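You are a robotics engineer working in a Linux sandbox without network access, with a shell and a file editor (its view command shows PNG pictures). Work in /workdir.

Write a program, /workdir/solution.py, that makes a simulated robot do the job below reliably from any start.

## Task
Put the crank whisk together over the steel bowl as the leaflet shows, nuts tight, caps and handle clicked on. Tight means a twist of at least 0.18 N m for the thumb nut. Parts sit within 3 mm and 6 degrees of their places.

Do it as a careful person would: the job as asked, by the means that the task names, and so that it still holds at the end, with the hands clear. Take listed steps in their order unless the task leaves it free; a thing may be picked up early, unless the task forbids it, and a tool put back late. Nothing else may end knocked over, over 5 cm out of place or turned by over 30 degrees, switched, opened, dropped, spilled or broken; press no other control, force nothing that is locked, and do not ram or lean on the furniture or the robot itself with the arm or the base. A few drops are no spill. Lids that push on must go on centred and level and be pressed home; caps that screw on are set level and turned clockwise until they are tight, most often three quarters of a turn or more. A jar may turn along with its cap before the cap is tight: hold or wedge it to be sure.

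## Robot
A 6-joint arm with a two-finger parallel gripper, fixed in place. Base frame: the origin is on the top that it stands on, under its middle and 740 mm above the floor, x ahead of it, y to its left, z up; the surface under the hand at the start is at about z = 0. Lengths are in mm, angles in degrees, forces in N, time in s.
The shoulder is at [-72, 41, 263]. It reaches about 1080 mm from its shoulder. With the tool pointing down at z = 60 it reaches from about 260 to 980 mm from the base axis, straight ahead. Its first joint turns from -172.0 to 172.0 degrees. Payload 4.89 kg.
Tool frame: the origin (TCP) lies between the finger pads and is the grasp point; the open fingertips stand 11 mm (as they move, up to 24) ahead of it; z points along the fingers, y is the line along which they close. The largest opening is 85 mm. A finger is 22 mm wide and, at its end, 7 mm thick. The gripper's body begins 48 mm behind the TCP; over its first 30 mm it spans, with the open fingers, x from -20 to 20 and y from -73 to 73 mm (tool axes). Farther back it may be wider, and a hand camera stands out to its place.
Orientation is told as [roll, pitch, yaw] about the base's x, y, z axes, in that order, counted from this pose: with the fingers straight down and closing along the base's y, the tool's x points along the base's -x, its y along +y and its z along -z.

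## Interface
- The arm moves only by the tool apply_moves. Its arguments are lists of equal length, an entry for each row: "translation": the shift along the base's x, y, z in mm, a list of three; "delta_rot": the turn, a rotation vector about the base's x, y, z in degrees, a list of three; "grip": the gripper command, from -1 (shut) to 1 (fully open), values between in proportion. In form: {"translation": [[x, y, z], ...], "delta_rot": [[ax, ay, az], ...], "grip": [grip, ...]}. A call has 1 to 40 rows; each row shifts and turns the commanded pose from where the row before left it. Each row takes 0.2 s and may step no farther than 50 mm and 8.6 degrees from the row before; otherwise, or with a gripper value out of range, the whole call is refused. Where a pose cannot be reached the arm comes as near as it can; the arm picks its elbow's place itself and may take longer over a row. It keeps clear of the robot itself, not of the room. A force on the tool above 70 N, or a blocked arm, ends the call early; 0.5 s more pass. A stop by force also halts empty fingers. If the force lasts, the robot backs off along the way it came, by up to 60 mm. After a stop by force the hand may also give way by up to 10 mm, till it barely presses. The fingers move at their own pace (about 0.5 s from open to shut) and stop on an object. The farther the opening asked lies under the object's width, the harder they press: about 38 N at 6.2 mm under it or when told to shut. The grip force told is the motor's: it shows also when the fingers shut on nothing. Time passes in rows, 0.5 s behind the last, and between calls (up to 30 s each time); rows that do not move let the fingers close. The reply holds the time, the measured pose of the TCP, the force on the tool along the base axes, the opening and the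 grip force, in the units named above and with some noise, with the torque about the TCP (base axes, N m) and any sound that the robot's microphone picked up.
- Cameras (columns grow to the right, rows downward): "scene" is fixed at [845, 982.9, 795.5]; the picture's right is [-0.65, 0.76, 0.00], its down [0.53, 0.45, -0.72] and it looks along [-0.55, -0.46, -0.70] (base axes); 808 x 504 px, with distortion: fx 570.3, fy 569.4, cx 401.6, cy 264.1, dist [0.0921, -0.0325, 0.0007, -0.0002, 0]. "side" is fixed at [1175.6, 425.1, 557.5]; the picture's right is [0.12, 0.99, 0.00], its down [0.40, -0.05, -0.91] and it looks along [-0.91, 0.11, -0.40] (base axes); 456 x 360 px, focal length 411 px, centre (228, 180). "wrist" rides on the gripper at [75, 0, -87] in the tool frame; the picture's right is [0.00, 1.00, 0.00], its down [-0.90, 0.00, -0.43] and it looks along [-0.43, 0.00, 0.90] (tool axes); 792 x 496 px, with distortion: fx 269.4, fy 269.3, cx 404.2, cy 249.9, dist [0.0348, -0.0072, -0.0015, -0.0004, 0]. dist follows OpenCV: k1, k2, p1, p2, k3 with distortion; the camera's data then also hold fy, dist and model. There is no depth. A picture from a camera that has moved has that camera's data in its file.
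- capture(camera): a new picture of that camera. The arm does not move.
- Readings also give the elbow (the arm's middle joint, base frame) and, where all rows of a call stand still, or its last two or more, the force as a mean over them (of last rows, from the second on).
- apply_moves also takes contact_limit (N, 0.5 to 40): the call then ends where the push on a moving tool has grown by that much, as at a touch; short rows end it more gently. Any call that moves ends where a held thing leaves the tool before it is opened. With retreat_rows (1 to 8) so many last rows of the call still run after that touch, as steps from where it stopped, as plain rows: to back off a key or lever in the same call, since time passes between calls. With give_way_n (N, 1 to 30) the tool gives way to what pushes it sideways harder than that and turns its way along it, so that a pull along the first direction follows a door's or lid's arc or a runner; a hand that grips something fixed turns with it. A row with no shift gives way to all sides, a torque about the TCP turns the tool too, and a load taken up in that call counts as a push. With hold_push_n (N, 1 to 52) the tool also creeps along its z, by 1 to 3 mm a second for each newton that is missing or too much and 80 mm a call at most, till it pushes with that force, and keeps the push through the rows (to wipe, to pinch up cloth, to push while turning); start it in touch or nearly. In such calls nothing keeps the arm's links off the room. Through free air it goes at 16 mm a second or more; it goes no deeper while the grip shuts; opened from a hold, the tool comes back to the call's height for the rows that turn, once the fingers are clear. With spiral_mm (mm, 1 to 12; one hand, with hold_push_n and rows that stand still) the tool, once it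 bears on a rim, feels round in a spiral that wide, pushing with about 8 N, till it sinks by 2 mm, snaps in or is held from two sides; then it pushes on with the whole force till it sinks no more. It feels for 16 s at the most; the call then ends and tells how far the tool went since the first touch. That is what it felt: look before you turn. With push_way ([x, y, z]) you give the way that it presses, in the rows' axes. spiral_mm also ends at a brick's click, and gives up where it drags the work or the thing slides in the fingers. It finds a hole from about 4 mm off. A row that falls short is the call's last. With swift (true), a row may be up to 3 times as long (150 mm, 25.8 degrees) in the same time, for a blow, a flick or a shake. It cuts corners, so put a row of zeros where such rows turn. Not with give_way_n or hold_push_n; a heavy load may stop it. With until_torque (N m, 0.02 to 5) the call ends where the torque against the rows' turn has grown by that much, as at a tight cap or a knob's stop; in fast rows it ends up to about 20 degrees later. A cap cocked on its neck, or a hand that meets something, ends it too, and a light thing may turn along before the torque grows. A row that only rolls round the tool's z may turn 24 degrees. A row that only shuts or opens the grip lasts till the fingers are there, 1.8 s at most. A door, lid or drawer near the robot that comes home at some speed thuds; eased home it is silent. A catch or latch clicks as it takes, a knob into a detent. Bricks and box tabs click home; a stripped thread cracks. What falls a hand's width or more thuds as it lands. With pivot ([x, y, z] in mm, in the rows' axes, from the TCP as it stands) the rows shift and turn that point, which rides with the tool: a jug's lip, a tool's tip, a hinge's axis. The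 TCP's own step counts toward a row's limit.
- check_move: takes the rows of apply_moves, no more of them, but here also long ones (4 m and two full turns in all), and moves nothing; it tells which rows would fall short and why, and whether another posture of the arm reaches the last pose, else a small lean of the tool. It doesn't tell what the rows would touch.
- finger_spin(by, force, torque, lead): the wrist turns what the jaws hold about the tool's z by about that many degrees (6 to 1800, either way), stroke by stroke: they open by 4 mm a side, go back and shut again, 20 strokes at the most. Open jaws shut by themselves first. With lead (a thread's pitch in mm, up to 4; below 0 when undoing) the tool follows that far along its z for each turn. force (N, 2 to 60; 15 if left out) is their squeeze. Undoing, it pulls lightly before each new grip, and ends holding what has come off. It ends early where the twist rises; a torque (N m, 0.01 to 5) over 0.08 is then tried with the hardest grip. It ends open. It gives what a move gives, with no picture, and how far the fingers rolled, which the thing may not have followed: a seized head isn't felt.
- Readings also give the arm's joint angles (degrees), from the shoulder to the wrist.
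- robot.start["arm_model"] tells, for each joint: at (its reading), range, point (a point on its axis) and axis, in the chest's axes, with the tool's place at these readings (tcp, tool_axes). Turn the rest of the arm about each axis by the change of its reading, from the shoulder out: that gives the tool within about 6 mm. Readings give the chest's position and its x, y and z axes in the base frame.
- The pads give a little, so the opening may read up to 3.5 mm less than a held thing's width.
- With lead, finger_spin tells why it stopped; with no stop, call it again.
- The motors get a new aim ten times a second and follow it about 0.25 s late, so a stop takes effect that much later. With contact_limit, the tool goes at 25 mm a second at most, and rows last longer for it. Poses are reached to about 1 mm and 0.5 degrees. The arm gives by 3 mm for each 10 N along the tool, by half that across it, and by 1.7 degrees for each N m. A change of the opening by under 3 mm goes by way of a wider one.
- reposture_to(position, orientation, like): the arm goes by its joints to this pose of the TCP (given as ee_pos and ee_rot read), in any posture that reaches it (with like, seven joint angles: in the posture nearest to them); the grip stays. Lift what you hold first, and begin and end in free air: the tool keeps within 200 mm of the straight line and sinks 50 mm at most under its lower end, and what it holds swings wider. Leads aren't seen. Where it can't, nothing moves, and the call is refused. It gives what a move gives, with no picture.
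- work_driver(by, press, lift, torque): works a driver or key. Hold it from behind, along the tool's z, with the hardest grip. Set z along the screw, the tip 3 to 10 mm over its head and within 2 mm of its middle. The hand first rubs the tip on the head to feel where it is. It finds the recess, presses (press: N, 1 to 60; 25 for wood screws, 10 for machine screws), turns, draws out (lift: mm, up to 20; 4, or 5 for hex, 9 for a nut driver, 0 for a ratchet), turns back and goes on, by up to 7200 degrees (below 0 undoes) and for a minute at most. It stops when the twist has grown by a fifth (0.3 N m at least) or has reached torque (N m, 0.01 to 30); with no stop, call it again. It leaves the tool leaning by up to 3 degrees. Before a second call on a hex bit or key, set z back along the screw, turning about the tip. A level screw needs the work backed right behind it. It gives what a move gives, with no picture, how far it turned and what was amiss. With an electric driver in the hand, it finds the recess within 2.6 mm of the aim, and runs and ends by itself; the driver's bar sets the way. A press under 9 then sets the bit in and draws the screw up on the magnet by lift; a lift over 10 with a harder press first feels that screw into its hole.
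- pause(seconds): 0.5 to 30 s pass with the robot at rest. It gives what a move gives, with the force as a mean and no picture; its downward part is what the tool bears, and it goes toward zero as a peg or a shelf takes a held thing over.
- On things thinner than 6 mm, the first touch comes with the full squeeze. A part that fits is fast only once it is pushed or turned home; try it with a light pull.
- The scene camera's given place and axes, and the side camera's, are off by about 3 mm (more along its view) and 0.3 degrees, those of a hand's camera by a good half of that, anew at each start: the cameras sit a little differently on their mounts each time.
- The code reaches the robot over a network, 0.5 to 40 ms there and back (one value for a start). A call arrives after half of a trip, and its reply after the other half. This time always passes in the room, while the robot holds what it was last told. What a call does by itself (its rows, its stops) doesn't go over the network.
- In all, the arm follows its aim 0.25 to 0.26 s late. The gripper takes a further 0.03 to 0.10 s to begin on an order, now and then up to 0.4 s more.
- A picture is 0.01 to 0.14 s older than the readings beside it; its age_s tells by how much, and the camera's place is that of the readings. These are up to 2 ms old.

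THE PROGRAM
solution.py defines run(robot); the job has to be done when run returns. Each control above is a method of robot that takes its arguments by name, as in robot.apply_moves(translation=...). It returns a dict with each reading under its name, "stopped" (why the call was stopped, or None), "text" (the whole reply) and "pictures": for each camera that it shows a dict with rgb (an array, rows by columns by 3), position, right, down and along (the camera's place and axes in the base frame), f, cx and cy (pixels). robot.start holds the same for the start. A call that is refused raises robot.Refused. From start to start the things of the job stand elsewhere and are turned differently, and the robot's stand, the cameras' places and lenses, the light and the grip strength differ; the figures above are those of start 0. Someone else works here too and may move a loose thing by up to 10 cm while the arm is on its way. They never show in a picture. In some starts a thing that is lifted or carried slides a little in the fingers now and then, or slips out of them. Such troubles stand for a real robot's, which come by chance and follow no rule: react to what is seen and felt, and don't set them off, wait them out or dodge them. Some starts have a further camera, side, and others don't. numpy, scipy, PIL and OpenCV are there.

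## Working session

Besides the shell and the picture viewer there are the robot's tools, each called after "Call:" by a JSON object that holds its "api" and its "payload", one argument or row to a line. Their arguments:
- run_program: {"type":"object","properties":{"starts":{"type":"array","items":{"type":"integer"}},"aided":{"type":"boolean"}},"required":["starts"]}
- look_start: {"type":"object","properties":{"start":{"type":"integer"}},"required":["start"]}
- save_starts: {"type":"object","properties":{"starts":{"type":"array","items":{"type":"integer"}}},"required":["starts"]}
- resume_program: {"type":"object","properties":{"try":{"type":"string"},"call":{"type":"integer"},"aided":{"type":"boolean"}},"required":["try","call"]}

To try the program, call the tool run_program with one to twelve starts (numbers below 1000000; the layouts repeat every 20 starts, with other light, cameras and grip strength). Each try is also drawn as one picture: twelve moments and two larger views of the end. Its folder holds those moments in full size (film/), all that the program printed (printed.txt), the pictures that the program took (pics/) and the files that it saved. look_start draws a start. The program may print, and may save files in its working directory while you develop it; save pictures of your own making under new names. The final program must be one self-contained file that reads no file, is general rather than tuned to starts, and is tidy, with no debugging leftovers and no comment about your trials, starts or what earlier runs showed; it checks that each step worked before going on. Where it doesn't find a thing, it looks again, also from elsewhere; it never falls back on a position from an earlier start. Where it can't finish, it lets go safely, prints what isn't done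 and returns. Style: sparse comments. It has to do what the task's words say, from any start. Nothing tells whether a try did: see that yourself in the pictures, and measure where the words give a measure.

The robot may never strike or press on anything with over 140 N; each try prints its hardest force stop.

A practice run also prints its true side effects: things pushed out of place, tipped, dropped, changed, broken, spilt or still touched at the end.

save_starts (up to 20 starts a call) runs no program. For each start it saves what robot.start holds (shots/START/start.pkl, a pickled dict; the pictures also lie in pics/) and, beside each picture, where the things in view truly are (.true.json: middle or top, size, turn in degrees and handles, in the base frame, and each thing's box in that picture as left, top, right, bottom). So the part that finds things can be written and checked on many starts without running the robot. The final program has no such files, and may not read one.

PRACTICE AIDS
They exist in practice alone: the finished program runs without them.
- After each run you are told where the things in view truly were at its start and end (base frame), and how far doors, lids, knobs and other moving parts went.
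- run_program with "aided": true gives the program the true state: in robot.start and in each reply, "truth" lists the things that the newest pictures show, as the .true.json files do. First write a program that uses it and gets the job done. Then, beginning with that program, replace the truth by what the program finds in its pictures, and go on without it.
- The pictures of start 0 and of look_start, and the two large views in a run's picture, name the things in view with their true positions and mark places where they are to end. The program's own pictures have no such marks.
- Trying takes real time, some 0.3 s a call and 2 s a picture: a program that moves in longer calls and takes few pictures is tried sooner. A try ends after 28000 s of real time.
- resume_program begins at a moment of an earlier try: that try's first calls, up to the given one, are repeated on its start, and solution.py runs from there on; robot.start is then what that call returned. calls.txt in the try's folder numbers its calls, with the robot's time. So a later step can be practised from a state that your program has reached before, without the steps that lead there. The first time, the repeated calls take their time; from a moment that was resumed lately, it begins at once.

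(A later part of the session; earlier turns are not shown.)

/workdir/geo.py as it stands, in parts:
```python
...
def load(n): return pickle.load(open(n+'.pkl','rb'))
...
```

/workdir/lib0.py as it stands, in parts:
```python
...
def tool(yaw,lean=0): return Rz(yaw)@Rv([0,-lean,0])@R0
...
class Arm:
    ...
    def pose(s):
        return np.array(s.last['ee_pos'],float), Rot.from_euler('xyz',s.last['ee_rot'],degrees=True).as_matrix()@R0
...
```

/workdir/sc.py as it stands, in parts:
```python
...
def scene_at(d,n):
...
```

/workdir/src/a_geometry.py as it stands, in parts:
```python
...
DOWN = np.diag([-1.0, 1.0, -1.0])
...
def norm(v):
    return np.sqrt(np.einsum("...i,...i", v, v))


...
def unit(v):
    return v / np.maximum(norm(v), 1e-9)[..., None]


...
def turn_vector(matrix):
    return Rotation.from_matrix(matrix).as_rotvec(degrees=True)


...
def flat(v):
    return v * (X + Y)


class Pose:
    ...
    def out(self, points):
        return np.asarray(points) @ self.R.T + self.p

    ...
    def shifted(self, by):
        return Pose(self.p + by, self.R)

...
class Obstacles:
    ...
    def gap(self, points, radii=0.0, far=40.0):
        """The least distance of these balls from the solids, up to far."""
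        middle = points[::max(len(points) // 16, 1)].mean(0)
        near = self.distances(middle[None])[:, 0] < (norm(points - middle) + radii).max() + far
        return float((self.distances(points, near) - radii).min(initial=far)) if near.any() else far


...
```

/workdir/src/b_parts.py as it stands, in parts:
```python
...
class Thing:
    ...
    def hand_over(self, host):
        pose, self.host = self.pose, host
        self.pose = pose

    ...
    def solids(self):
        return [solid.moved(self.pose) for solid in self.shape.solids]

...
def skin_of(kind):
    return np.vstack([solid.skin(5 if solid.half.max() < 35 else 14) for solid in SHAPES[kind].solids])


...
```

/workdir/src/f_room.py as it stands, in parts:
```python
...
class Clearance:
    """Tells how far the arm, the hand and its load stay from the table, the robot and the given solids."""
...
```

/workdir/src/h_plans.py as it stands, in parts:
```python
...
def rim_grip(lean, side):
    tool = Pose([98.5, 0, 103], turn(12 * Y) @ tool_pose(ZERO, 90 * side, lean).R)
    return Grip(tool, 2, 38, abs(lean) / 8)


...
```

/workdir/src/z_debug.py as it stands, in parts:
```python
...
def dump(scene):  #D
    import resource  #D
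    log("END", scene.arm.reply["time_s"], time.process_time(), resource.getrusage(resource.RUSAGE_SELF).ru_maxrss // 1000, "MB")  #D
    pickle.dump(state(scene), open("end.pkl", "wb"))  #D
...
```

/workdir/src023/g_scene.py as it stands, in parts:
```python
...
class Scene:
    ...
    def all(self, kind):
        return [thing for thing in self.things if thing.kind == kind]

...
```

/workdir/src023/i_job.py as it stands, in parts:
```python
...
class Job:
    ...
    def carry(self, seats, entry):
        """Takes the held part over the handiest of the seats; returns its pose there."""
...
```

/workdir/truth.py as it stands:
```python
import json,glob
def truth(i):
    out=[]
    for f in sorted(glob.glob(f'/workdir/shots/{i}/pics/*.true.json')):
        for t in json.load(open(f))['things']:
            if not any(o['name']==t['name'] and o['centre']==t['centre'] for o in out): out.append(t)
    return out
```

```bash
cd /workdir && grep -v "pic \|candidate" runs/036_start79/log.txt | sed -n 1,75p | cut -c1-200
```

```text
   way None
   way None
mount [72.9 0.7 -84.2]
   whisk 84.99 25.25 0.72 0.72
   whisk 84.93 24.95 0.70 0.70
   whisk 84.91 25.35 0.62 0.60
   whisk 84.92 25.55 0.61 0.55
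  drag [546.3 127.3 142.3] [0.0 0.0 -1.0] [23.7 8.0 0.0] 0.00 0
  measure stand [-6.7 -1.8 0.0] [0.0 0.0 -0.2] 0.73 4
  site nut None 2.62
== ring 0 183.10 79.48
  plan ring 0.00 8.00 12 30 5.80 ([0.0 0.0 40.0])
   way 4.22
  confirm [165.0 203.4 0.0] [-0.1 0.2 0.0] 0.71
  width 9.80 12
   held [-7.1 -0.0 -1.0] 0.38
   ! call 37 stopped in row 1: the force on the tool changed by as much as was asked
   ! call 38 stopped in row 1: the force on the tool changed by as much as was asked
TROUBLE it is caught 
== ring 1 214.70 90.73
  plan ring 0.00 15.00 12 30 5.87 ([0.0 0.0 40.0])
  confirm [162.4 210.6 0.0] [-2.6 7.1 0.0] 0.73
  width 9.70 12
   held [0.4 0.0 0.1] 0.45
  in hand 1.06 0.64
   at [0.4 -0.0 -0.3] [-0.1 -0.2 3.1]
   at [0.5 0.0 -0.2] [-1.5 0.9 7.2]
   share 1.00
  measure ring [1.1 -0.5 1.0] [0.5 -0.5 101.6] 0.85 3
  adjust ring [0.9 -0.8 19.0] -18.44
== bowl 0 260.60 105.44
  plan bowl 0.00 12.00 2 38 1.20 ([0.0 0.0 40.0])
  confirm [149.8 428.7 0.0] [1.5 0.3 0.0] 0.90
  width 3.40 2
   hangs 0.62 0.58 0.78
   held [0.8 -0.0 0.0] 0.35
   ! call 66 stopped in row 19: the force on the tool passed its limit at 76 N (the readings are from after the stop)
TROUBLE the arm stopped on its way (stopped in row 19: the force on the tool passed its limit at 76 N (the readings are from after the stop); the commanded pose is now the measured one) 
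== bowl 1 282.10 106.86
  in hand -3.24 0.39
  swung [-0.8 2.9 1.4] 0.41 0.46
  confirm [100.7 465.4 0.0] [0.0 0.0 0.0] 0.22
  gone ()
TROUBLE it is not where it was 
== bowl 2 308.00 110.41
  plan bowl 0.00 12.00 2 38 1.19 ([0.0 0.0 40.0])
  confirm [105.4 454.0 0.0] [1.8 1.6 0.0] 0.69
  width 3.60 2
   hangs 0.71 0.45 0.72
   held [1.7 0.0 0.0] 0.52
  in hand -2.68 0.92
   at [0.4 -0.3 8.4] [1.9 3.0 1.1]
   at [0.5 -0.1 6.6] [1.3 3.2 2.4]
   ! call 90 stopped in row 5: it sank and bears again, or is held from two sides
   felt [1.6 -1.0 4.2] [0.1 -0.4 -2.2]
   at [1.7 -0.5 2.8] [0.2 1.5 2.4]
   share 1.00
  measure bowl [-1.2 -1.6 0.0] [0.0 0.0 -88.4] 0.80 3
  adjust bowl [-1.7 -1.1 18.0] -18.44
  measure bowl [0.4 1.1 0.0] [0.0 0.0 0.0] 0.68 3
  adjust bowl [0.8 0.9 18.0] -18.44
== spacer 0 389.80 115.14
  plan spacer 0.00 0.00 22 40 2.57 ([0.0 0.0 40.0])
  confirm [791.7 114.4 0.0] [0.1 0.2 0.0] 0.96
  width 20.40 22
   held [-0.4 0.0 -0.0] 0.81
  in hand 0.02 0.90
   at [-0.2 0.4 7.3] [2.9 -0.2 -0.7]
   at [-0.2 0.2 -0.2] [-1.3 0.0 7.7]
   at [-0.2 0.1 -0.2] [-1.9 -0.2 6.8]
   share 1.00
== spacer 0 430.70 119.26
  plan spacer 0.00 0.00 22 40 2.33 ([0.0 0.0 40.0])
  confirm [662.2 231.6 0.0] [0.5 0.2 0.0] 0.87
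  width 20.00 22
```

```bash
cd /workdir && tail -12 runs/036_start76/log.txt | cut -c1-260; echo; grep -v "pic \|candidate" runs/036_start70/log.txt | grep -B8 -A22 "hangs by" | cut -c1-160; cat ev.py; cat tr.py
```

```text
   pic 131
   pic 132
   pic 133
  measure stand [0.4 -0.5 0.0] [0.0 0.0 0.2] 0.64 4
   pic 134
   pic 135
   pic 136
  measure bowl [-0.7 -0.2 0.0] [0.0 0.0 -0.2] 0.55 3
  adjust bowl [-1.0 0.6 18.0] -46.88
END 1495.70 376.08 295 MB
   way None
   short: would fall short: row 2 (row 2: the arm would meet the robot's body; short by 10.0 mm and 0.0 degrees; no clear posture reaches the last pose from here; it does with the tool turned by [0.0, -14.0, -6

   at [0.3 0.5 0.2] [-0.1 0.3 -0.8]
   at [0.5 0.5 -0.1] [-2.5 0.5 6.7]
   share 1.00
== bridge 0 603.80 231.37
  plan bridge 0.00 0.00 41.50 62 1.92 ([0.0 0.0 40.0])
  confirm [383.5 317.7 0.0] [0.3 -0.1 0.0] 0.96
  width 40.80 41.50
   held [-0.2 0.0 0.0] 0.53
TROUBLE the bridge slid down and hangs by its top 
== bridge 1 618.40 232.34
   way -22.04
  in hand -6.65 0.05
  confirm [-8.3 421.1 0.0] [0.1 0.4 0.0] 0.97
  plan bridge 0.00 0.00 41.50 62 1.31 ([0.0 0.0 40.0])
  confirm [-8.6 421.2 0.0] [-0.3 0.2 0.0] 0.96
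  width 41.00 41.50
   held [0.2 0.0 0.0] 0.41
  in hand 0.67 0.42
   at [0.0 -0.8 -0.6] [-0.2 -0.2 2.6]
   at [0.1 -0.8 -0.7] [-0.8 0.4 9.3]
   share 0.97
== nut 0 670.90 236.76
  plan nut 0.00 0.00 28 46 2.54 ([0.0 0.0 40.0])
  confirm [471.2 -87.2 0.0] [0.2 -0.4 0.0] 0.79
  width 27.60 28
   held [0.2 0.0 0.0] 0.72
   short: would fall short: row 12 (row 12: the arm would meet the robot's body; short by 9.0 mm and 1.0 degrees; another posture of the arm reaches the last po
  in hand 0.24 0.75
   at [0.1 -0.6 7.6] [-2.2 0.1 5.7]
   at [0.1 -0.6 7.6] [-1.2 -0.2 2.7]
   spun 4.30 42.10
import sys,re,glob
def rows(d):
    out={}
    for l in open(d+'/replies.txt'):
        n=int(l.split()[0]); g=lambda k:(re.search(k+r': (\[[^\]]*\]|[-\d.]+)',l) or [0,''])[1]
        extra=[p.strip()[:70] for p in l.split('|') if p.strip().startswith(('stopped','heard'))]
        out[n]=f"{n} t{g('time_s')} {g('ee_pos')} f{g(' force')} w{g('grip_width')} {' '.join(extra)}".replace(', ',' ')
    return out
if __name__=='__main__':
    if sys.argv[2]=='lost':
        for d in sorted(glob.glob(f'runs/{sys.argv[1]}_*')):
            R=rows(d)
            for n,l in R.items():
                if 'left the tool' in l or 'thud' in l: print(d[5:],'\n   ',R[n-1],'\n   ',l)
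    else:
        R=rows(sorted(glob.glob(f'runs/{sys.argv[1]}' if '_' in sys.argv[1] else f'runs/*_start{sys.argv[1]}'))[-1])
        for n in range(int(sys.argv[2]),int(sys.argv[3])+1): print(R[n])
import sys,re,glob
# tr.py START [n]: attempts that ended in trouble, and the one after
d=sorted(glob.glob(f'/workdir/runs/{sys.argv[1]}*' if '_' in sys.argv[1] else f'/workdir/runs/*_start{sys.argv[1]}'))[-1]
txt=open(d+'/log.txt').read()
blocks=re.split(r'\n(?===)',txt); show=set()
for i,b in enumerate(blocks):
    if 'TROUBLE' in b: show|={i,i+1}
for i in sorted(show):
    if i<len(blocks):
        L=[l.strip()[:120] for l in blocks[i].splitlines() if 'candidate' not in l and not l.startswith('   whisk')]
        s='|'.join(L); s=re.sub(r'(pic \d+\|)(?:pic \d+\|)*(pic \d+)',r'\1\2',s); s=re.sub(r'-0\.0\b','0',s); s=re.sub(r'\b0\.0\b','0',s); s=re.sub(r'\.00\b','',s)
        s=re.sub(r'stopped in row \d+: ','',s).replace('it sank and bears again, or is held from two sides','SANK').replace('the force on the tool changed by as much as was asked','TOUCH')
        if 'TROUBLE' not in s and len(sys.argv)<3: s=s[:s.find('|held')] if '|held' in s else s
        print(s)
```

```bash
cd /workdir && python3 ev.py 036_start79 33 41; echo; python3 ev.py 036_start79 62 72; sed -n '65,66p' runs/036_start79/replies.txt | cut -c1-700; grep -n "pic\|TROUBLE" runs/036_start79/log.txt | sed -n 18,36p | cut -c1-60 | tr '\n' '|'; cat rv.py sc.py; grep -n "" runs/036_start79/calls.txt | sed -n 118,135p | cut -c1-200
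```

```text
33 t183.1 [543.3 131.1 122.4] f[-0.4 -0.4 0.1] w85.3 
34 t204.8 [208.4 230.7 94.6] f[0.7 0.8 0.5] w29.8 
35 t208.8 [211.2 222.2 33.0] f[0.0 -0.8 -0.7] w29.8 
36 t209.8 [210.8 222.4 35.1] f[-0.7 -0.9 0.2] w9.8 
37 t210.9 [211.2 222.5 34.4] f[-0.9 -0.2 0.0] w9.8 stopped in row 1: the force on the tool changed by as much as was aske
38 t211.6 [211.2 222.5 34.3] f[0.2 0.4 0.4] w9.8 stopped in row 1: the force on the tool changed by as much as was aske
39 t212.5 [211.4 222.6 34.1] f[0.3 0.1 0.5] w30.3 
40 t214.7 [209.0 230.9 98.4] f[0.1 0.0 0.3] w30.3 
41 t226.9 [215.8 222.9 94.9] f[0.2 -0.5 1.0] w30.3 

62 t272.4 [53.4 446.3 102.7] f[0.2 0.3 -0.3] w37.9 
63 t273.1 [53.2 445.3 102.8] f[0.1 -0.3 -0.3] w37.9 
64 t274.2 [53.0 445.5 102.4] f[-0.6 0.1 0.3] w3.4 
65 t277.4 [53.2 445.4 143.5] f[-1.0 1.0 -1.1] w4.4 
66 t282.1 [401.9 279.0 175.7] f[-0.7 -0.4 -2.9] w4.4 stopped in row 19: the force on the tool passed its limit at 76 N (the
67 t287.9 [0.2 474.5 126.7] f[0.6 0.1 -3.1] w3.8 
68 t290.0 [1.6 473.9 108.6] f[-0.6 0.5 1.6] w2.7 
69 t292.5 [1.6 473.9 108.7] f[1.0 -0.5 0.9] w2.7 
70 t293.2 [1.6 473.7 109.0] f[-1.8 -0.5 3.3] w2.7 
71 t294.9 [1.9 473.9 110.3] f[0.1 -0.6 0.2] w38.2 
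72 t297.1 [-13.3 475.7 170.5] f[-0.2 0.2 0.1] w38.2 
65 time_s: 277.4 | ee_pos: [53.2, 445.4, 143.5] | ee_rot: [-11.7, 0.2, 80.0] | force: [-1.0, 1.0, -1.1] | ft_torque: [0.06, 0.1, 0.04] | grip_width: 4.4 | gripper_force: 17.0 | joint angles: [79.8, 11.4, 0.0, 128.2, 139.5, 101.7, -0.2] | elbow: [67.3, 84.2, 680.2] | joints allow a turn about the tool's z of: [170.0, -170.0] | chest position: [-0.1, -0.0, 263.0] | chest axes: [[1.0, 0.0, 0.0], [0.0, 1.0, 0.0], [0.0, 0.0, 1.0]]
66 time_s: 282.1 | ee_pos: [401.9, 279.0, 175.7] | ee_rot: [-8.6, -1.4, 13.2] | force: [-0.7, -0.4, -2.9] | ft_torque: [0.25, 0.03, -0.01] | grip_width: 4.4 | gripper_force: 17.6 | joint angles: [26.5, 6.5, 0.0, 126.9, 132.8, 98.7, 13.3] | elbow: [97.7, 28.5, 683.6] | joints allow a turn about the tool's z of: [160.0, -180.0] | chest position: [-0.1, -0.0, 263.0] | chest axes: [[1.0, -0.0001, 0.0], [0.0001, 1.0, 0.0], [0.0, 0.0, 1.0]] | stops so far: 1, the hardest at 76 N | stopped in row 19: the force on the tool passed its limit at 76 N (the readings are from after the stop); the commanded pose is now the measured one
45:   pic 18|46:   pic 19|48:   pic 20|49:   pic 21|50:   pic 22|53:   pic 23|54:   pic 24|55:   pic 25|56:   pic 26|62:   pic 27|65:   pic 28|69:TROUBLE it is caught |72:   pic 29|75:   pic 30|77:   pic 31|81:   pic 32|83:   pic 33|84:   pic 34|85:   pic 35|from dev import *
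import dev,json
dev.log=lambda *a:None
def pic(d,n,mount=None):
    p=pickle.load(open(f'{d}/p{n:03d}.pkl','rb')); v=View.__new__(View)
    v.rgb=cv2.imdecode(p['png'],1); v.focal,v.centre,v.dist,v.width=p['focal'],p['centre'],p['dist'],p['width']; v.tool=Pose(*p['tool']); v.mount=mount or Pose(*p['mount']); v.labels=None
    v.truth=p.get('truth'); v.time=p.get('time'); v.state=p['state']; v.things=[Thing(k,Pose(a,R)) for k,a,R,h in p['state']['things']]; v.hosts=[h for *_,h in p['state']['things']]
    if p['state']['tint'] is not None: label_colours(v,p['state']['tint'])
    return v
def draw(v,kinds=None,scale=1.0,crop=None):
    im=cv2.resize(v.rgb[...,::-1].copy(),None,fx=scale,fy=scale,interpolation=cv2.INTER_CUBIC if scale>1 else cv2.INTER_AREA)
    for t in v.things:
        if len(t.shape.edges) and (kinds is None or t.kind in kinds):
            for q in Trace(v,t.shape,t.pose,[s for o in v.things if o is not t for s in o.cover],1,True).pixel: cv2.circle(im,tuple(np.rint(((q+.5)*scale-.5)*8).astype(int).tolist()),5,(255,0,255),-1,cv2.LINE_AA,3)
    if crop: im=im[int(crop[1]*scale):int(crop[3]*scale),int(crop[0]*scale):int(crop[2]*scale)]
    return im
def rundir(s): return sorted(glob.glob(f'/workdir/runs/{s}*' if '_' in s else f'/workdir/runs/*_start{s}'))[-1]
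if __name__=='__main__':
    # rv.py start cols scale crop n n n
    d=rundir(sys.argv[1]); crop=None if sys.argv[4]=='-' else list(map(int,sys.argv[4].split(','))); ims=[]
    for n in sys.argv[5:]:
        im=draw(pic(d,int(n)),None,float(sys.argv[3]),crop).copy(); cv2.putText(im,n,(3,16),0,.6,(0,255,0),2); ims.append(im)
    sheet(ims,int(sys.argv[2]))
from rv import *
class FakeArm:
    def __init__(s,tool,w): s.tool=s.pose=s.aim=tool; s.width=s.opening=w
    def reaches(s,p): return True
    def follow(s,p,*a,**k): s.tool=s.pose=s.aim=p[-1]
def scene_at(d,n):
    v=pic(d,n); sc=Scene.__new__(Scene); sc.arm=FakeArm(v.tool,v.width); sc.mount=v.mount; sc.lens=pic(d,n); st=v.state
    sc.things=v.things; sc.tint=st['tint']; sc.half=st['half']; sc.table=Pose(*st['table']); sc.arm.held=None
    poses=[t.pose for t in v.things]
    for t,h,p in zip(v.things,v.hosts,poses):
        if h is not None:
            t.host=sc.arm if h<0 else v.things[h]; t.seat=(v.tool if h<0 else poses[h]).inverse()@p
            if h<0: sc.arm.held=t
    sc.unknown=[]; sc.reserved=[]; sc.misses=[]; sc.fallen=set(); sc.walls=[]; first=next(P for P in (pickle.load(open(f,"rb"))["state"]["things"] for f in sorted(glob.glob(d+"/p*.pkl"))) if len(P)>=5); now=sc.things; sc.things=[Thing(k,Pose(a,R)) for k,a,R,h in first]; sc.raise_walls(); sc.things=now; return sc,v
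118:118 246.2 s apply_moves
119:119 247.6 s apply_moves
120:120 248.3 s apply_moves
121:121 249.2 s apply_moves
122:122 249.2 s check_move
123:123 251.4 s apply_moves
124:124 251.4 s capture
125:125 251.8 s check_move
126:126 253.3 s apply_moves
127:127 253.3 s capture
128:128 253.7 s check_move
129:129 258.2 s apply_moves
130:130 258.2 s capture
131:131 258.5 s check_move
132:132 260.6 s apply_moves
133:133 260.6 s capture
134:134 262.2 s check_move
135:135 267.0 s apply_moves
```

```bash
cd /workdir && grep -n "pic\|TROUBLE\|==" runs/036_start79/log.txt | sed -n 36,46p | cut -c1-40 | tr '\n' '|'; cat > t87.py <<'E'
from sc import *
import dev
d='runs/036_start79'
sc,v=scene_at(d,37); bowl=sc.all('bowl')[0]; print(v.tool.p,v.width,bowl.pose.p,bowl.host)
print([(t['name'],t['centre'],t['yaw']) for t in v.truth if 'stand' in t['name'] or 'bridge' in t['name']], sc.all('stand')[0].pose.p)
bowl.hand_over(sc.arm); sc.arm.held=bowl
sc.arm.tool=sc.arm.pose=sc.arm.aim=v.tool.shifted(41*Z)
j=Job.__new__(Job); j.scene,j.arm,j.barred=sc,sc.arm,[]; j.grip=rim_grip(0,1)
for s in (1,-1):
    g=rim_grip(0,s)
    if norm(turn_vector((bowl.pose@g.tool).R@sc.arm.tool.R.T))<10: j.grip=g
rows=[]
class A(Arm):
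    def __init__(s): pass
    def send(s,b,**o): rows.extend(b); s.reply=dict(ee_pos=b[-1].p,ee_rot=Rotation.from_matrix(b[-1].R@DOWN).as_euler('xyz',degrees=True)); return dict(stopped=None)
def follow(p,step,**k):
    a=A(); a.aim=sc.arm.aim; a.follow(p,step)
    for q,s in zip(p,step): print(q.p.round(),(q@bowl.seat).p.round(),round(s))
    sc.arm.tool=sc.arm.pose=sc.arm.aim=p[-1]
sc.arm.follow=follow; sc.arm.reply=dict(stopped=None)
j.carry([sc.all('stand')[0].pose@Pose(18*Z)],12)
cl=Clearance(sc.solids(),4,bowl.seat.out(skin_of('bowl')))
for i,r in enumerate(rows,1): print(i,r.p.round(),(r@bowl.seat).p.round(),round(cl.gap(r),1),Rotation.from_matrix(r.R@DOWN).as_euler('xyz',degrees=True).round())
E
python3 t87.py
```

```text
83:   pic 33|84:   pic 34|85:   pic 35|88:== bowl 0 260.60 105.44|90:   pic 36|93:   pic 37|97:TROUBLE the arm stopped on its way (s|98:== bowl 1 282.10 106.86|99:   pic 38|102:   pic 39|104:   pic 40|[ 53.  445.5 102.4] 3.4 [149.78 428.65   0.  ] None
[('whisk stand', [442.0, 93.0, 79.0], 18.0), ('gear bridge', [512.0, 332.0, 37.0], -178.0)] [441.95  92.65   0.  ]
[ 78. 444. 143.] [173. 421.  41.] 26
[103. 442. 144.] [196. 412.  41.] 26
[128. 438. 144.] [219. 401.  41.] 26
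[152. 433. 144.] [240. 389.  41.] 26
[176. 426. 144.] [261. 377.  41.] 26
[200. 418. 144.] [281. 363.  41.] 26
[223. 409. 144.] [299. 348.  41.] 26
[245. 398. 144.] [317. 332.  41.] 26
[267. 387. 144.] [334. 315.  41.] 26
[288. 374. 144.] [350. 298.  41.] 26
[308. 360. 144.] [364. 279.  41.] 26
[327. 344. 144.] [378. 261.  41.] 26
[346. 328. 144.] [390. 241.  41.] 26
[363. 311. 157.] [401. 221.  54.] 26
[380. 293. 157.] [411. 200.  54.] 26
[395. 274. 157.] [420. 179.  54.] 26
[409. 254. 157.] [427. 158.  54.] 26
[422. 234. 157.] [433. 136.  54.] 26
[434. 213. 156.] [438. 114.  54.] 26
[445. 191. 156.] [442.  93.  54.] 26
1 [ 59. 445. 143.] [156. 427.  41.] 32.0 [-11.   0.  79.]
2 [ 78. 444. 143.] [173. 421.  41.] 32.0 [-11.   0.  76.]
3 [102. 442. 144.] [196. 412.  41.] 32.0 [-11.   0.  72.]
4 [127. 438. 144.] [218. 401.  41.] 32.0 [-11.   0.  68.]
5 [151. 433. 144.] [239. 390.  41.] 32.0 [-11.   0.  64.]
6 [175. 426. 144.] [260. 377.  41.] 32.0 [-11.   0.  60.]
7 [199. 418. 144.] [280. 363.  41.] 32.0 [-11.   0.  56.]
8 [222. 409. 144.] [299. 349.  41.] 32.0 [-11.   0.  52.]
9 [244. 399. 144.] [317. 333.  41.] 27.4 [-11.   0.  47.]
10 [266. 387. 144.] [334. 316.  41.] 27.1 [-11.   0.  43.]
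11 [287. 374. 144.] [349. 298.  41.] 27.1 [-11.   0.  39.]
12 [308. 360. 144.] [364. 280.  41.] 27.3 [-11.   0.  35.]
13 [327. 345. 144.] [378. 261.  41.] 32.0 [-11.   0.  31.]
14 [346. 328. 144.] [390. 241.  41.] 32.0 [-11.   0.  27.]
15 [361. 313. 155.] [400. 223.  53.] 32.0 [-11.   0.  23.]
16 [378. 295. 157.] [410. 202.  54.] 26.1 [-11.   0.  19.]
17 [394. 276. 157.] [419. 181.  54.] 21.5 [-11.   0.  15.]
18 [408. 256. 157.] [427. 159.  54.] 21.5 [-11.   0.  11.]
19 [422. 235. 157.] [433. 137.  54.] 21.5 [-11.   0.   7.]
20 [434. 213. 156.] [438. 115.  54.] 20.5 [-11.   0.   2.]
21 [442. 196. 156.] [441.  98.  54.] 20.8 [-11.   0.  -1.]
22 [445. 191. 156.] [442.  93.  54.] 21.6 [-11.   0.  -2.]
```

```bash
cd /workdir && python3 - <<'E'
import pickle
for n in (26,33,36,37,38,39,40,43,45,46,48,50):
    p=pickle.load(open(f'runs/036_start79/p{n:03d}.pkl','rb'))
    print(n,p['time'],[(t['name'][:9],t['centre'],t['yaw']) for t in p['truth'] if any(w in t['name'] for w in('stand','bridge','bowl'))])
E
sed -n '60,64p' runs/036_start79/replies.txt | cut -c1-260; python3 rv.py 036_start79 2 0.8 - 37 38
```

```text
26 183.1 [('whisk sta', [442.0, 93.0, 79.0], 18.0), ('bowl ring', [165.0, 203.0, 6.0], 20.0), ('footed st', [149.0, 428.0, 52.0], -1.0), ('gear brid', [512.0, 332.0, 37.0], -178.0)]
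33 253.3 [('whisk sta', [442.0, 93.0, 79.0], 18.0), ('bowl ring', [443.0, 93.0, 24.0], -91.0), ('footed st', [149.0, 428.0, 52.0], -1.0), ('gear brid', [512.0, 332.0, 37.0], -178.0)]
36 267.0 [('whisk sta', [442.0, 93.0, 79.0], 18.0), ('bowl ring', [443.0, 93.0, 24.0], -91.0), ('footed st', [149.0, 428.0, 52.0], -1.0), ('gear brid', [512.0, 332.0, 37.0], -178.0)]
37 274.2 [('whisk sta', [442.0, 93.0, 79.0], 18.0), ('bowl ring', [443.0, 93.0, 24.0], -91.0), ('footed st', [149.0, 428.0, 52.0], -1.0), ('gear brid', [512.0, 332.0, 37.0], -178.0)]
38 287.9 [('whisk sta', [442.0, 93.0, 79.0], 18.0), ('bowl ring', [443.0, 93.0, 24.0], -91.0), ('footed st', [96.0, 459.0, 62.0], 3.0), ('gear brid', [551.0, 329.0, 37.0], -168.0)]
39 297.1 [('whisk sta', [442.0, 93.0, 79.0], 18.0), ('bowl ring', [443.0, 93.0, 24.0], -91.0), ('footed st', [103.0, 452.0, 52.0], 1.0), ('gear brid', [551.0, 329.0, 37.0], -168.0)]
40 300.1 [('whisk sta', [442.0, 93.0, 79.0], 18.0), ('bowl ring', [443.0, 93.0, 24.0], -91.0), ('footed st', [103.0, 452.0, 52.0], 1.0), ('gear brid', [551.0, 329.0, 37.0], -168.0)]
43 313.2 [('whisk sta', [442.0, 93.0, 79.0], 18.0), ('bowl ring', [443.0, 93.0, 24.0], -91.0), ('footed st', [103.0, 452.0, 52.0], 1.0), ('gear brid', [551.0, 329.0, 37.0], -168.0)]
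45 328.8 [('whisk sta', [442.0, 93.0, 79.0], 18.0), ('bowl ring', [443.0, 93.0, 24.0], -91.0), ('footed st', [440.0, 93.0, 100.0], -82.0), ('gear brid', [551.0, 329.0, 37.0], -168.0)]
46 346.6 [('whisk sta', [442.0, 93.0, 79.0], 18.0), ('bowl ring', [442.0, 91.0, 24.0], -91.0), ('footed st', [441.0, 91.0, 70.0], -83.0), ('gear brid', [551.0, 329.0, 37.0], -168.0)]
48 353.0 [('whisk sta', [442.0, 93.0, 79.0], 18.0), ('bowl ring', [442.0, 91.0, 24.0], -91.0), ('footed st', [441.0, 91.0, 70.0], -83.0), ('gear brid', [551.0, 329.0, 37.0], -168.0)]
50 380.3 [('whisk sta', [442.0, 93.0, 79.0], 18.0), ('bowl ring', [441.0, 93.0, 24.0], -91.0), ('footed st', [442.0, 93.0, 70.0], -83.0), ('gear brid', [551.0, 329.0, 37.0], -168.0)]
60 time_s: 268.0 | ee_pos: [39.7, 448.1, 166.4] | ee_rot: [-12.0, -0.1, 80.5] | force: [-0.7, 0.1, 0.0] | ft_torque: [0.03, 0.01, -0.02] | grip_width: 37.9 | gripper_force: 0.0 | joint angles: [81.8, 9.0, 0.0, 126.5, 135.3, 102.0, 1.4] | elbow: [64.9, 67.5, 68
61 time_s: 271.7 | ee_pos: [52.0, 445.8, 105.0] | ee_rot: [-12.0, -0.1, 80.4] | force: [-0.3, -0.2, -0.2] | ft_torque: [0.01, 0.0, 0.0] | grip_width: 37.9 | gripper_force: 0.1 | joint angles: [80.2, 16.9, 0.0, 130.1, 147.1, 102.0, -0.2] | elbow: [73.0, 122.0, 
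62 time_s: 272.4 | ee_pos: [53.4, 446.3, 102.7] | ee_rot: [-12.0, -0.1, 79.9] | force: [0.2, 0.3, -0.3] | ft_torque: [-0.03, 0.02, 0.0] | grip_width: 37.9 | gripper_force: 0.0 | joint angles: [80.0, 17.2, 0.0, 130.0, 147.3, 102.0, 0.1] | elbow: [74.4, 124.3, 6
63 time_s: 273.1 | ee_pos: [53.2, 445.3, 102.8] | ee_rot: [-12.0, -0.2, 79.9] | force: [0.1, -0.3, -0.3] | ft_torque: [-0.01, 0.0, -0.03] | grip_width: 37.9 | gripper_force: 0.1 | joint angles: [80.1, 17.1, 0.0, 130.2, 147.4, 102.0, 0.1] | elbow: [74.3, 126.2,
64 time_s: 274.2 | ee_pos: [53.0, 445.5, 102.4] | ee_rot: [-11.5, 0.3, 80.0] | force: [-0.6, 0.1, 0.3] | mean force: [-0.21, 0.16, -0.13] | ft_torque: [0.05, 0.2, 0.01] | grip_width: 3.4 | gripper_force: 15.7 | joint angles: [79.8, 17.2, 0.0, 129.9, 146.8, 101
```

View /workdir/runs/036_start79/film.png

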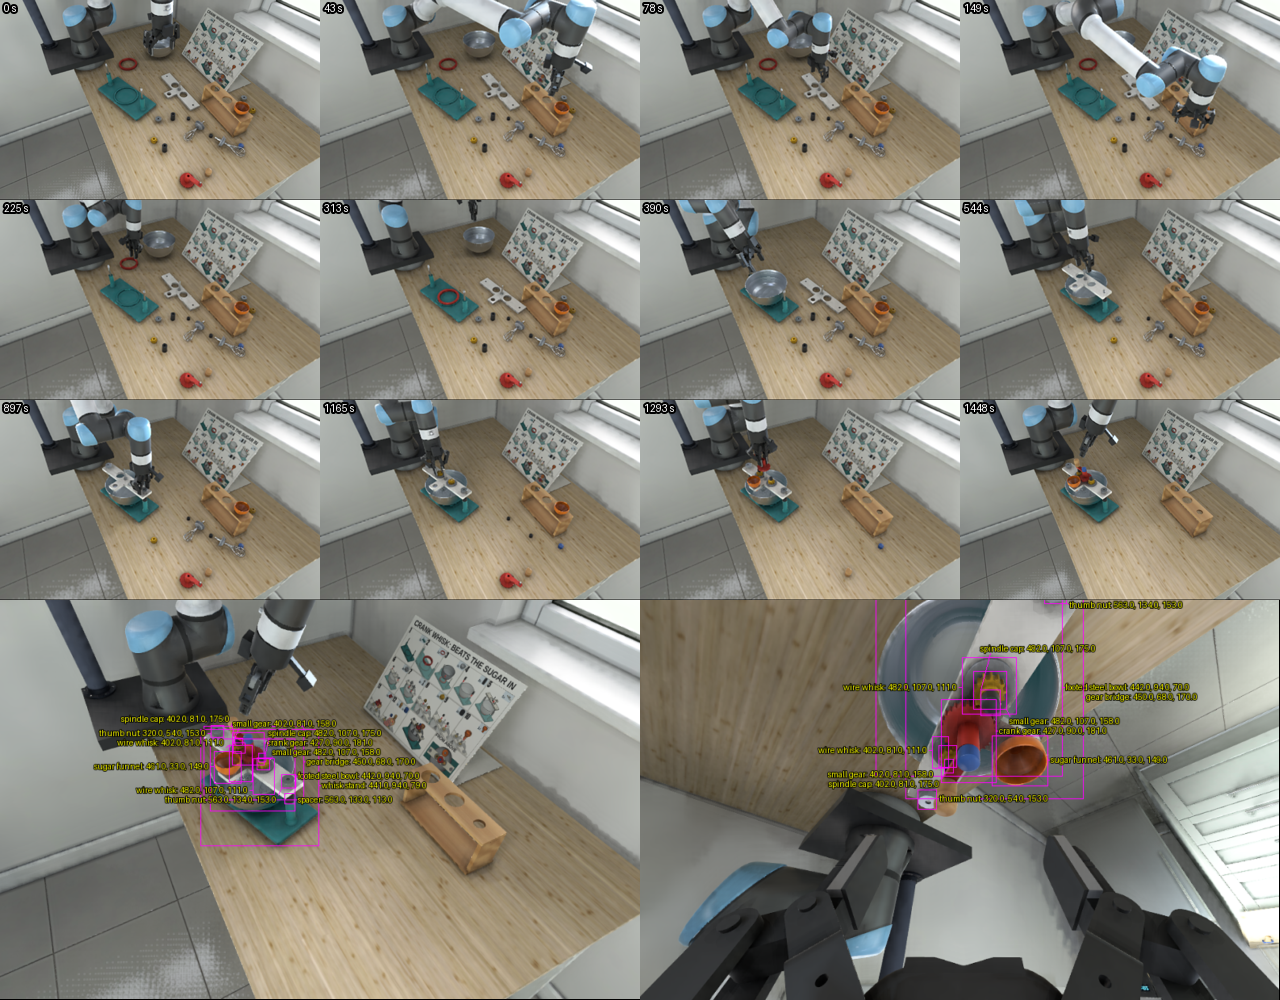

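```bash
cd /workdir && cat > t88.py <<'E'
from rv import *
import re
out=[]
for d in sorted(glob.glob('runs/03[02456]_*')):
    rep={}
    for l in open(d+'/replies.txt'):
        m=re.search(r'time_s: ([\d.]+).*ft_torque: (\[.*?\]).*gripper_force: ([\d.]+)',l)
        if m: rep[float(m[1])]=(norm(np.array(eval(m[2]))[:2]),float(m[3]))
    row=[]
    for f in sorted(glob.glob(d+'/p*.pkl'))[20:80]:
        p=pickle.load(open(f,'rb'))
        for k,a,R,h in p['state']['things']:
            if k=='bowl' and h==-1 and p['truth']:
                t=[t for t in p['truth'] if 'steel' in t['name']]
                if t:
                    c=Pose(a,R).out(52*Z); e=np.array(t[0]['centre'])-c; o=unit(flat(c-p['tool'][0]))
                    row.append(f"p{f[-7:-4]} dz {e[2]:.0f} dr {e@o:.0f} tilt {t[0].get('tilt')} w {p['width']} tq {rep.get(p['time'],(0,0))[0]:.2f} F {rep.get(p['time'],(0,0))[1]}"); out.append((d,int(f[-7:-4]),e[2]))
    print(d[5:],' | '.join(row))
pickle.dump(out,open('t88.pkl','wb')); print(t[0])
E
python3 t88.py; grep -n "def dangling" -A8 src/c_vision.py src/d_finding.py; grep -n "def swings" -B8 -A6 src/c_vision.py;  grep -n "^def fit" -A45 src/c_vision.py
```

```text
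030_start20 p032 dz 1 dr 0 tilt 1 w 5.2 tq 0.28 F 18.8
030_start24 p032 dz 1 dr -1 tilt 1 w 2.6 tq 0.27 F 25.9
030_start27 p030 dz 2 dr -0 tilt 1 w 4.1 tq 0.28 F 30.8
030_start30 p035 dz -1 dr -0 tilt 0 w 4.2 tq 0.27 F 18.9
030_start31 p036 dz 0 dr -0 tilt 1 w 4.5 tq 0.29 F 22.4
030_start32 p034 dz 1 dr -0 tilt 1 w 4.7 tq 0.26 F 33.5
030_start34 p032 dz 1 dr 0 tilt 1 w 4.5 tq 0.27 F 38.8
030_start35 p039 dz 0 dr -0 tilt 1 w 4.1 tq 0.26 F 21.5
030_start36 p035 dz 1 dr -0 tilt 1 w 4.8 tq 0.27 F 37.0
030_start39 p035 dz 0 dr -0 tilt 1 w 3.5 tq 0.26 F 22.6
032_start1 p032 dz -2 dr 1 tilt 1 w 4.9 tq 0.25 F 26.8 | p041 dz -2 dr 0 tilt 1 w 3.2 tq 0.28 F 24.9
032_start2 p073 dz -1 dr 0 tilt 1 w 4.9 tq 0.27 F 26.2
032_start3 p040 dz -8 dr 1 tilt 1 w 4.8 tq 0.23 F 42.0
032_start4 p032 dz 1 dr -1 tilt 1 w 2.9 tq 0.24 F 29.1
032_start5 p048 dz 1 dr -1 tilt 9 w 3.4 tq 0.23 F 19.8 | p057 dz -1 dr 0 tilt 1 w 3.1 tq 0.26 F 19.9
032_start6 p032 dz 3 dr -1 tilt 1 w 2.7 tq 0.29 F 39.1
032_start7 p043 dz -1 dr 1 tilt 1 w 3.9 tq 0.27 F 23.7 | p059 dz -25 dr -8 tilt 10 w 8.2 tq 0.05 F 0.1 | p066 dz -1 dr -0 tilt 1 w 4.2 tq 0.27 F 24.0
032_start9 p042 dz -5 dr 1 tilt 1 w 3.3 tq 0.25 F 21.6 | p055 dz -0 dr 0 tilt 2 w 3.2 tq 0.31 F 22.0 | p056 dz 1 dr -0 tilt 2 w 3.4 tq 0.23 F 22.2 | p057 dz 2 dr -1 tilt 5 w 3.4 tq 0.21 F 21.9 | p058 dz 2 dr -1 tilt 5 w 3.4 tq 0.26 F 21.8 | p065 dz -0 dr -1 tilt 1 w 3.1 tq 0.26 F 21.6 | p066 dz -1 dr -0 tilt 4 w 3.0 tq 0.25 F 21.9 | p067 dz -1 dr -0 tilt 5 w 3.0 tq 0.23 F 21.6 | p068 dz -1 dr 0 tilt 5 w 3.0 tq 0.25 F 21.2 | p075 dz 1 dr -0 tilt 1 w 2.7 tq 0.30 F 21.2 | p076 dz 1 dr 0 tilt 3 w 2.9 tq 0.26 F 21.4 | p077 dz 2 dr -0 tilt 6 w 2.8 tq 0.08 F 21.8
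034_start0 p043 dz 2 dr 0 tilt 1 w 5.0 tq 0.26 F 35.5
034_start1 p036 dz -3 dr -0 tilt 2 w 4.2 tq 0.24 F 25.4
034_start2 p035 dz 1 dr -0 tilt 1 w 5.0 tq 0.24 F 26.3
034_start4 p036 dz 0 dr -1 tilt 1 w 2.9 tq 0.22 F 28.5
034_start53 p036 dz 2 dr -0 tilt 1 w 2.9 tq 0.26 F 29.5
034_start55 p047 dz -0 dr 0 tilt 1 w 3.2 tq 0.27 F 16.6
034_start57 p038 dz 0 dr 0 tilt 1 w 4.5 tq 0.25 F 20.8 | p039 dz -2 dr 0 tilt 4 w 4.5 tq 0.13 F 21.0 | p040 dz -6 dr -3 tilt 3 w 4.8 tq 0.24 F 20.8
034_start58 p036 dz -1 dr -0 tilt 2 w 3.2 tq 0.27 F 31.7 | p037 dz -0 dr 0 tilt 5 w 3.2 tq 0.26 F 32.0 | p038 dz -7 dr -1 tilt 10 w 3.2 tq 0.22 F 31.7 | p039 dz -8 dr -2 tilt 5 w 3.2 tq 0.30 F 31.3 | p040 dz -8 dr -3 tilt 5 w 3.2 tq 0.28 F 31.8 | p048 dz 1 dr -1 tilt 1 w 3.1 tq 0.25 F 31.4
034_start6 p036 dz 1 dr 0 tilt 1 w 2.8 tq 0.27 F 39.7
034_start7 p041 dz 1 dr 1 tilt 1 w 3.9 tq 0.22 F 24.0
035_start60 p043 dz 2 dr -0 tilt 1 w 2.8 tq 0.27 F 24.0
035_start61 p036 dz 1 dr 0 tilt 1 w 4.8 tq 0.27 F 32.7
035_start62 p036 dz 0 dr 1 tilt 1 w 4.8 tq 0.25 F 35.8
035_start63 p036 dz 0 dr 0 tilt 1 w 5.0 tq 0.27 F 42.5
035_start65 p043 dz -0 dr -1 tilt 1 w 3.8 tq 0.23 F 23.4
035_start68 p036 dz 0 dr 0 tilt 1 w 4.7 tq 0.26 F 36.7 | p037 dz -2 dr 0 tilt 6 w 4.2 tq 0.13 F 36.0 | p038 dz -4 dr -1 tilt 2 w 4.2 tq 0.28 F 35.8
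035_start69 p036 dz 0 dr -1 tilt 1 w 3.3 tq 0.22 F 22.2
035_start72 p035 dz 1 dr -0 tilt 1 w 4.3 tq 0.25 F 26.6 | p036 dz -0 dr -0 tilt 7 w 4.3 tq 0.16 F 26.3 | p037 dz -3 dr -1 tilt 2 w 4.3 tq 0.26 F 26.8
035_start77 p036 dz -7 dr 2 tilt 1 w 4.4 tq 0.25 F 38.0
035_start80 p036 dz 2 dr -0 tilt 1 w 2.8 tq 0.27 F 26.0
036_start64 p052 dz 1 dr 1 tilt 1 w 2.7 tq 0.29 F 37.9
036_start66 p036 dz 2 dr -0 tilt 1 w 2.8 tq 0.26 F 38.3
036_start67 p036 dz 0 dr -0 tilt 1 w 4.1 tq 0.24 F 17.3
036_start70 p051 dz 0 dr -0 tilt 1 w 3.6 tq 0.23 F 25.5
036_start71 p048 dz -0 dr 1 tilt 1 w 4.3 tq 0.26 F 36.9
036_start73 p043 dz 2 dr -0 tilt 1 w 3.2 tq 0.26 F 23.2
036_start74 p051 dz 1 dr -1 tilt 1 w 3.0 tq 0.29 F 30.7
036_start75 p040 dz 0 dr 0 tilt 1 w 3.5 tq 0.29 F 29.6
036_start76 p040 dz -2 dr 1 tilt 1 w 4.7 tq 0.26 F 34.6
036_start79 p038 dz -15 dr -2 tilt 7 w 3.8 tq 0.25 F 16.6 | p045 dz -4 dr -0 tilt 1 w 3.3 tq 0.28 F 15.5
{'name': 'footed steel bowl', 'centre': [440.0, 93.0, 100.0], 'size': [199.0, 199.0, 103.0], 'yaw': -82.0, 'tilt': 1, 'foot_top_z': [47.0, 153.0]}
src/c_vision.py:126:def dangling(pose, tool):
src/c_vision.py-127-    """The twists by which a part that is held by its rim may give way."""
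src/c_vision.py-128-    closing, lever = tool.R[:, 1], pose.p - tool.p
src/c_vision.py-129-    return np.r_[swings(Z, unit(cross(Z, closing)), lever=lever), slides(Z), swings(closing, lever=lever)]
src/c_vision.py-130-
src/c_vision.py-131-
src/c_vision.py-132-def fit(shape, pose, views, ways, solids=(), search=0.0, creases=False, doubt=10.0):
src/c_vision.py-133-    """Moves a shape along the given twists, by about doubt at most, till its outline lies on the pictures' edges.
src/c_vision.py-134-
113-SHIFT = np.eye(6)[:3]
114-FREE = np.eye(6)
115-
116-
117-def slides(*directions):
118-    return np.c_[np.array(directions), np.zeros((len(directions), 3))]
119-
120-
121:def swings(*axes, lever=ZERO):
122-    """Turns about a pivot from which the shape's origin lies at lever."""
123-    return np.c_[np.radians(np.cross(axes, lever)), axes]
124-
125-
126-def dangling(pose, tool):
127-    """The twists by which a part that is held by its rim may give way."""
132:def fit(shape, pose, views, ways, solids=(), search=0.0, creases=False, doubt=10.0):
133-    """Moves a shape along the given twists, by about doubt at most, till its outline lies on the pictures' edges.
134-
135-    The first two twists are searched over a wider range. Returns the pose and the share of the outline that is matched."""
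136-    def traces(reach):
137-        found = [Trace(view, shape, pose, solids, reach, creases) for view in views]
138-        found = [trace for trace in found if len(trace.place)]
139-        return found, [trace.slopes(pose, ways) for trace in found]
140-
141-    if search:
142-        nearest = min(norm(view.camera.p - pose.p) for view in views)
143-        pitch = nearest / views[0].focal[0]
144-        found, slopes = traces(np.ceil(1.5 * search / pitch) + 2)
145-        steps = np.linspace(-search, search, 2 * int(min(np.ceil(search / pitch), 16)) + 1)
146-        grid = np.array(list(itertools.product(steps, repeat=len(ways[:2]))))
147-        grid = grid[norm(grid) <= search + 1e-6]
148-        if found:
149-            worth = sum(trace.score(grid @ slope[:, :2].T) for trace, slope in zip(found, slopes))
150-            worth *= 1 - 0.08 * (norm(grid) / search) ** 2
151-            pose = pose.nudged(grid[worth.argmax()] @ ways[:2])
152-    matched, gone = 0.0, np.zeros(len(ways))
153-    for spread in (3.0, 2.0, 1.2, 1.0):
154-        found, slopes = traces(np.ceil(2 * spread))
155-        if sum(len(trace.place) for trace in found) < 12:
156-            return pose, 0.0
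157-        offsets, weights = np.hstack([trace.nearest_edges(spread) for trace in found])
158-        jacobian = np.c_[np.vstack(slopes), np.ones(len(offsets))]
159-        prior = len(offsets) * np.r_[0.006 / np.square(doubt) * np.ones(len(ways)), 0.02]
160-        step = robust_step(jacobian, offsets, weights, 0.5 * spread, prior, np.r_[gone, 0])
161-        pose, gone = pose.nudged(step[:-1] @ ways), gone + step[:-1]
162-        matched = np.mean(weights * (np.abs(offsets - jacobian @ step) < 0.8))
163-    return pose, matched
164-
165-
166-def best_fit(shape, poses, *arguments, **options):
167-    return max((fit(shape, pose, *arguments, **options) for pose in poses), key=lambda item: item[1])
168-
169-
170-def calibrate(mount, views, things):
171-    """Finds how the hand camera sits on the tool from several views of upright things; changes mount and their poses."""
172-    for spread in (4.0, 3.0, 2.0, 1.2, 1.0, 1.0):
173-        blocks, edges = [], []
174-        for index, thing in enumerate(things):
175-            others = [solid for other in things if other is not thing for solid in other.cover]
176-            for trace in (Trace(view, thing.shape, thing.pose, others, np.ceil(2 * spread)) for view in views):
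177-                if len(trace.place):
```

```bash
cd /workdir && cat > t89.py <<'E'
import re,glob,numpy as np
out=[]
for d in sorted(glob.glob('runs/03[0-6]_*')):
    prev=None
    for l in open(d+'/replies.txt'):
        m=re.search(r'ee_pos: (\[.*?\]).* force: (\[.*?\]).*ft_torque: (\[.*?\]).*grip_width: ([-\d.]+).*gripper_force: ([\d.]+)',l)
        if not m: continue
        p,f,t=[np.array(eval(m[i])) for i in (1,2,3)]; w,g=float(m[4]),float(m[5])
        if prev is not None and 1<w<7 and g>8 and abs(prev[0][2]-103)<4 and abs(p[2]-143)<5 and np.hypot(*(p-prev[0])[:2])<4: out.append((round(float(np.hypot(*t[:2])),2),d[5:],prev[1],w))
        prev=(p,w)
out.sort(); print(len(out),out[:8],out[-3:])
E
python3 t89.py; sed -n 36,38p runs/036_start79/replies.txt | cut -c1-330;  sed -n 37p runs/036_start79/replies.txt | cut -c380-900; grep -c "it is caught" runs/03[0-6]_*/log.txt | grep -v ":0"; grep -h -B4 "TROUBLE the grasp missed" runs/03[56]_*/log.txt | grep -v pic | cut -c1-100
```

```text
75 [(0.12, '036_start79', 3.4, 4.4), (0.13, '031_start42', 4.0, 3.7), (0.21, '030_start34', 4.5, 4.5), (0.21, '032_start4', 2.9, 2.9), (0.22, '034_start6', 2.8, 2.8), (0.23, '030_start24', 2.6, 2.6), (0.23, '030_start39', 2.9, 2.9), (0.23, '031_start44', 4.0, 4.0)] [(0.29, '033_start50', 4.3, 4.3), (0.29, '033_start53', 2.8, 2.8), (0.31, '034_start58', 3.1, 3.1)]
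36 time_s: 209.8 | ee_pos: [210.8, 222.4, 35.1] | ee_rot: [0.2, 7.9, 110.2] | force: [-0.7, -0.9, 0.2] | mean force: [-0.29, 0.18, 3.57] | ft_torque: [0.11, -0.1, 0.06] | grip_width: 9.8 | gripper_force: 19.8 | joint angles: [33.6, 17.2, 0.0, 158.2, 173.3, 97.7, -76.5] | elbow: [160.5, 75.1, 670.4] | joints allow a turn about th
37 time_s: 210.9 | ee_pos: [211.2, 222.5, 34.4] | ee_rot: [0.2, 8.0, 110.2] | force: [-0.9, -0.2, 0.0] | ft_torque: [0.02, -0.05, 0.03] | grip_width: 9.8 | gripper_force: 18.9 | joint angles: [33.6, 17.4, 0.0, 158.1, 173.4, 97.7, -76.4] | elbow: [158.3, 74.7, 668.9] | joints allow a turn about the tool's z of: [250.0, -100.0] | 
38 time_s: 211.6 | ee_pos: [211.2, 222.5, 34.3] | ee_rot: [0.1, 8.0, 110.2] | force: [0.2, 0.4, 0.4] | ft_torque: [0.04, -0.04, 0.04] | grip_width: 9.8 | gripper_force: 19.7 | joint angles: [33.7, 17.4, 0.0, 158.2, 173.6, 97.7, -76.4] | elbow: [158.3, 74.7, 668.9] | joints allow a turn about the tool's z of: [250.0, -100.0] | ch
 [[1.0, 0.0, 0.0], [0.0, 1.0, 0.0], [0.0, 0.0, 1.0]] | stopped in row 1: the force on the tool changed by as much as was asked; the commanded pose now lies on the row's line, as far along as the tool got
runs/031_start44/log.txt:1
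runs/034_start0/log.txt:1
runs/036_start79/log.txt:1
  plan bowl 0.00 12.00 2 38 1.19 ([0.0 0.0 40.0])
  confirm [-243.8 372.1 0.0] [-1.0 -1.3 0.0] 0.87
  width 0.00 2
TROUBLE the grasp missed 
--
  plan whisk 85.00 45.00 9 27 5.93 ([0.0 0.0 70.0])
  confirm [615.1 -146.0 24.6] [-1.5 -3.9 0.0] 0.26
  width 0.00 9
TROUBLE the grasp missed 
--
  plan bowl 0.00 12.00 2 38 1.20 ([0.0 0.0 40.0])
  confirm [362.9 320.2 0.0] [1.8 0.0 0.0] 0.77
  width 0.10 2
TROUBLE the grasp missed 
--
  plan spacer 0.00 0.00 22 40 2.72 ([0.0 0.0 40.0])
  confirm [903.9 273.2 -0.0] [0.1 -0.1 0.0] 0.89
  width 0.00 22
TROUBLE the grasp missed 
--
  plan cap 0.00 15.00 16 34 3.88 ([0.0 0.0 40.0])
  confirm [806.7 309.3 0.0] [0.1 0.2 0.0] 0.97
  width 0.00 16
TROUBLE the grasp missed 
--
  plan ring 0.00 0.00 12 30 4.50 ([0.0 0.0 40.0])
  confirm [384.4 -17.2 0.0] [0.3 0.3 0.0] 0.71
  width 0.00 12
TROUBLE the grasp missed 
--
  confirm [452.4 29.1 0.0] [0.8 -1.9 0.0] 0.80
  width 3.60 2
   hangs 0.66 0.22 0.11
TROUBLE the grasp missed 
```

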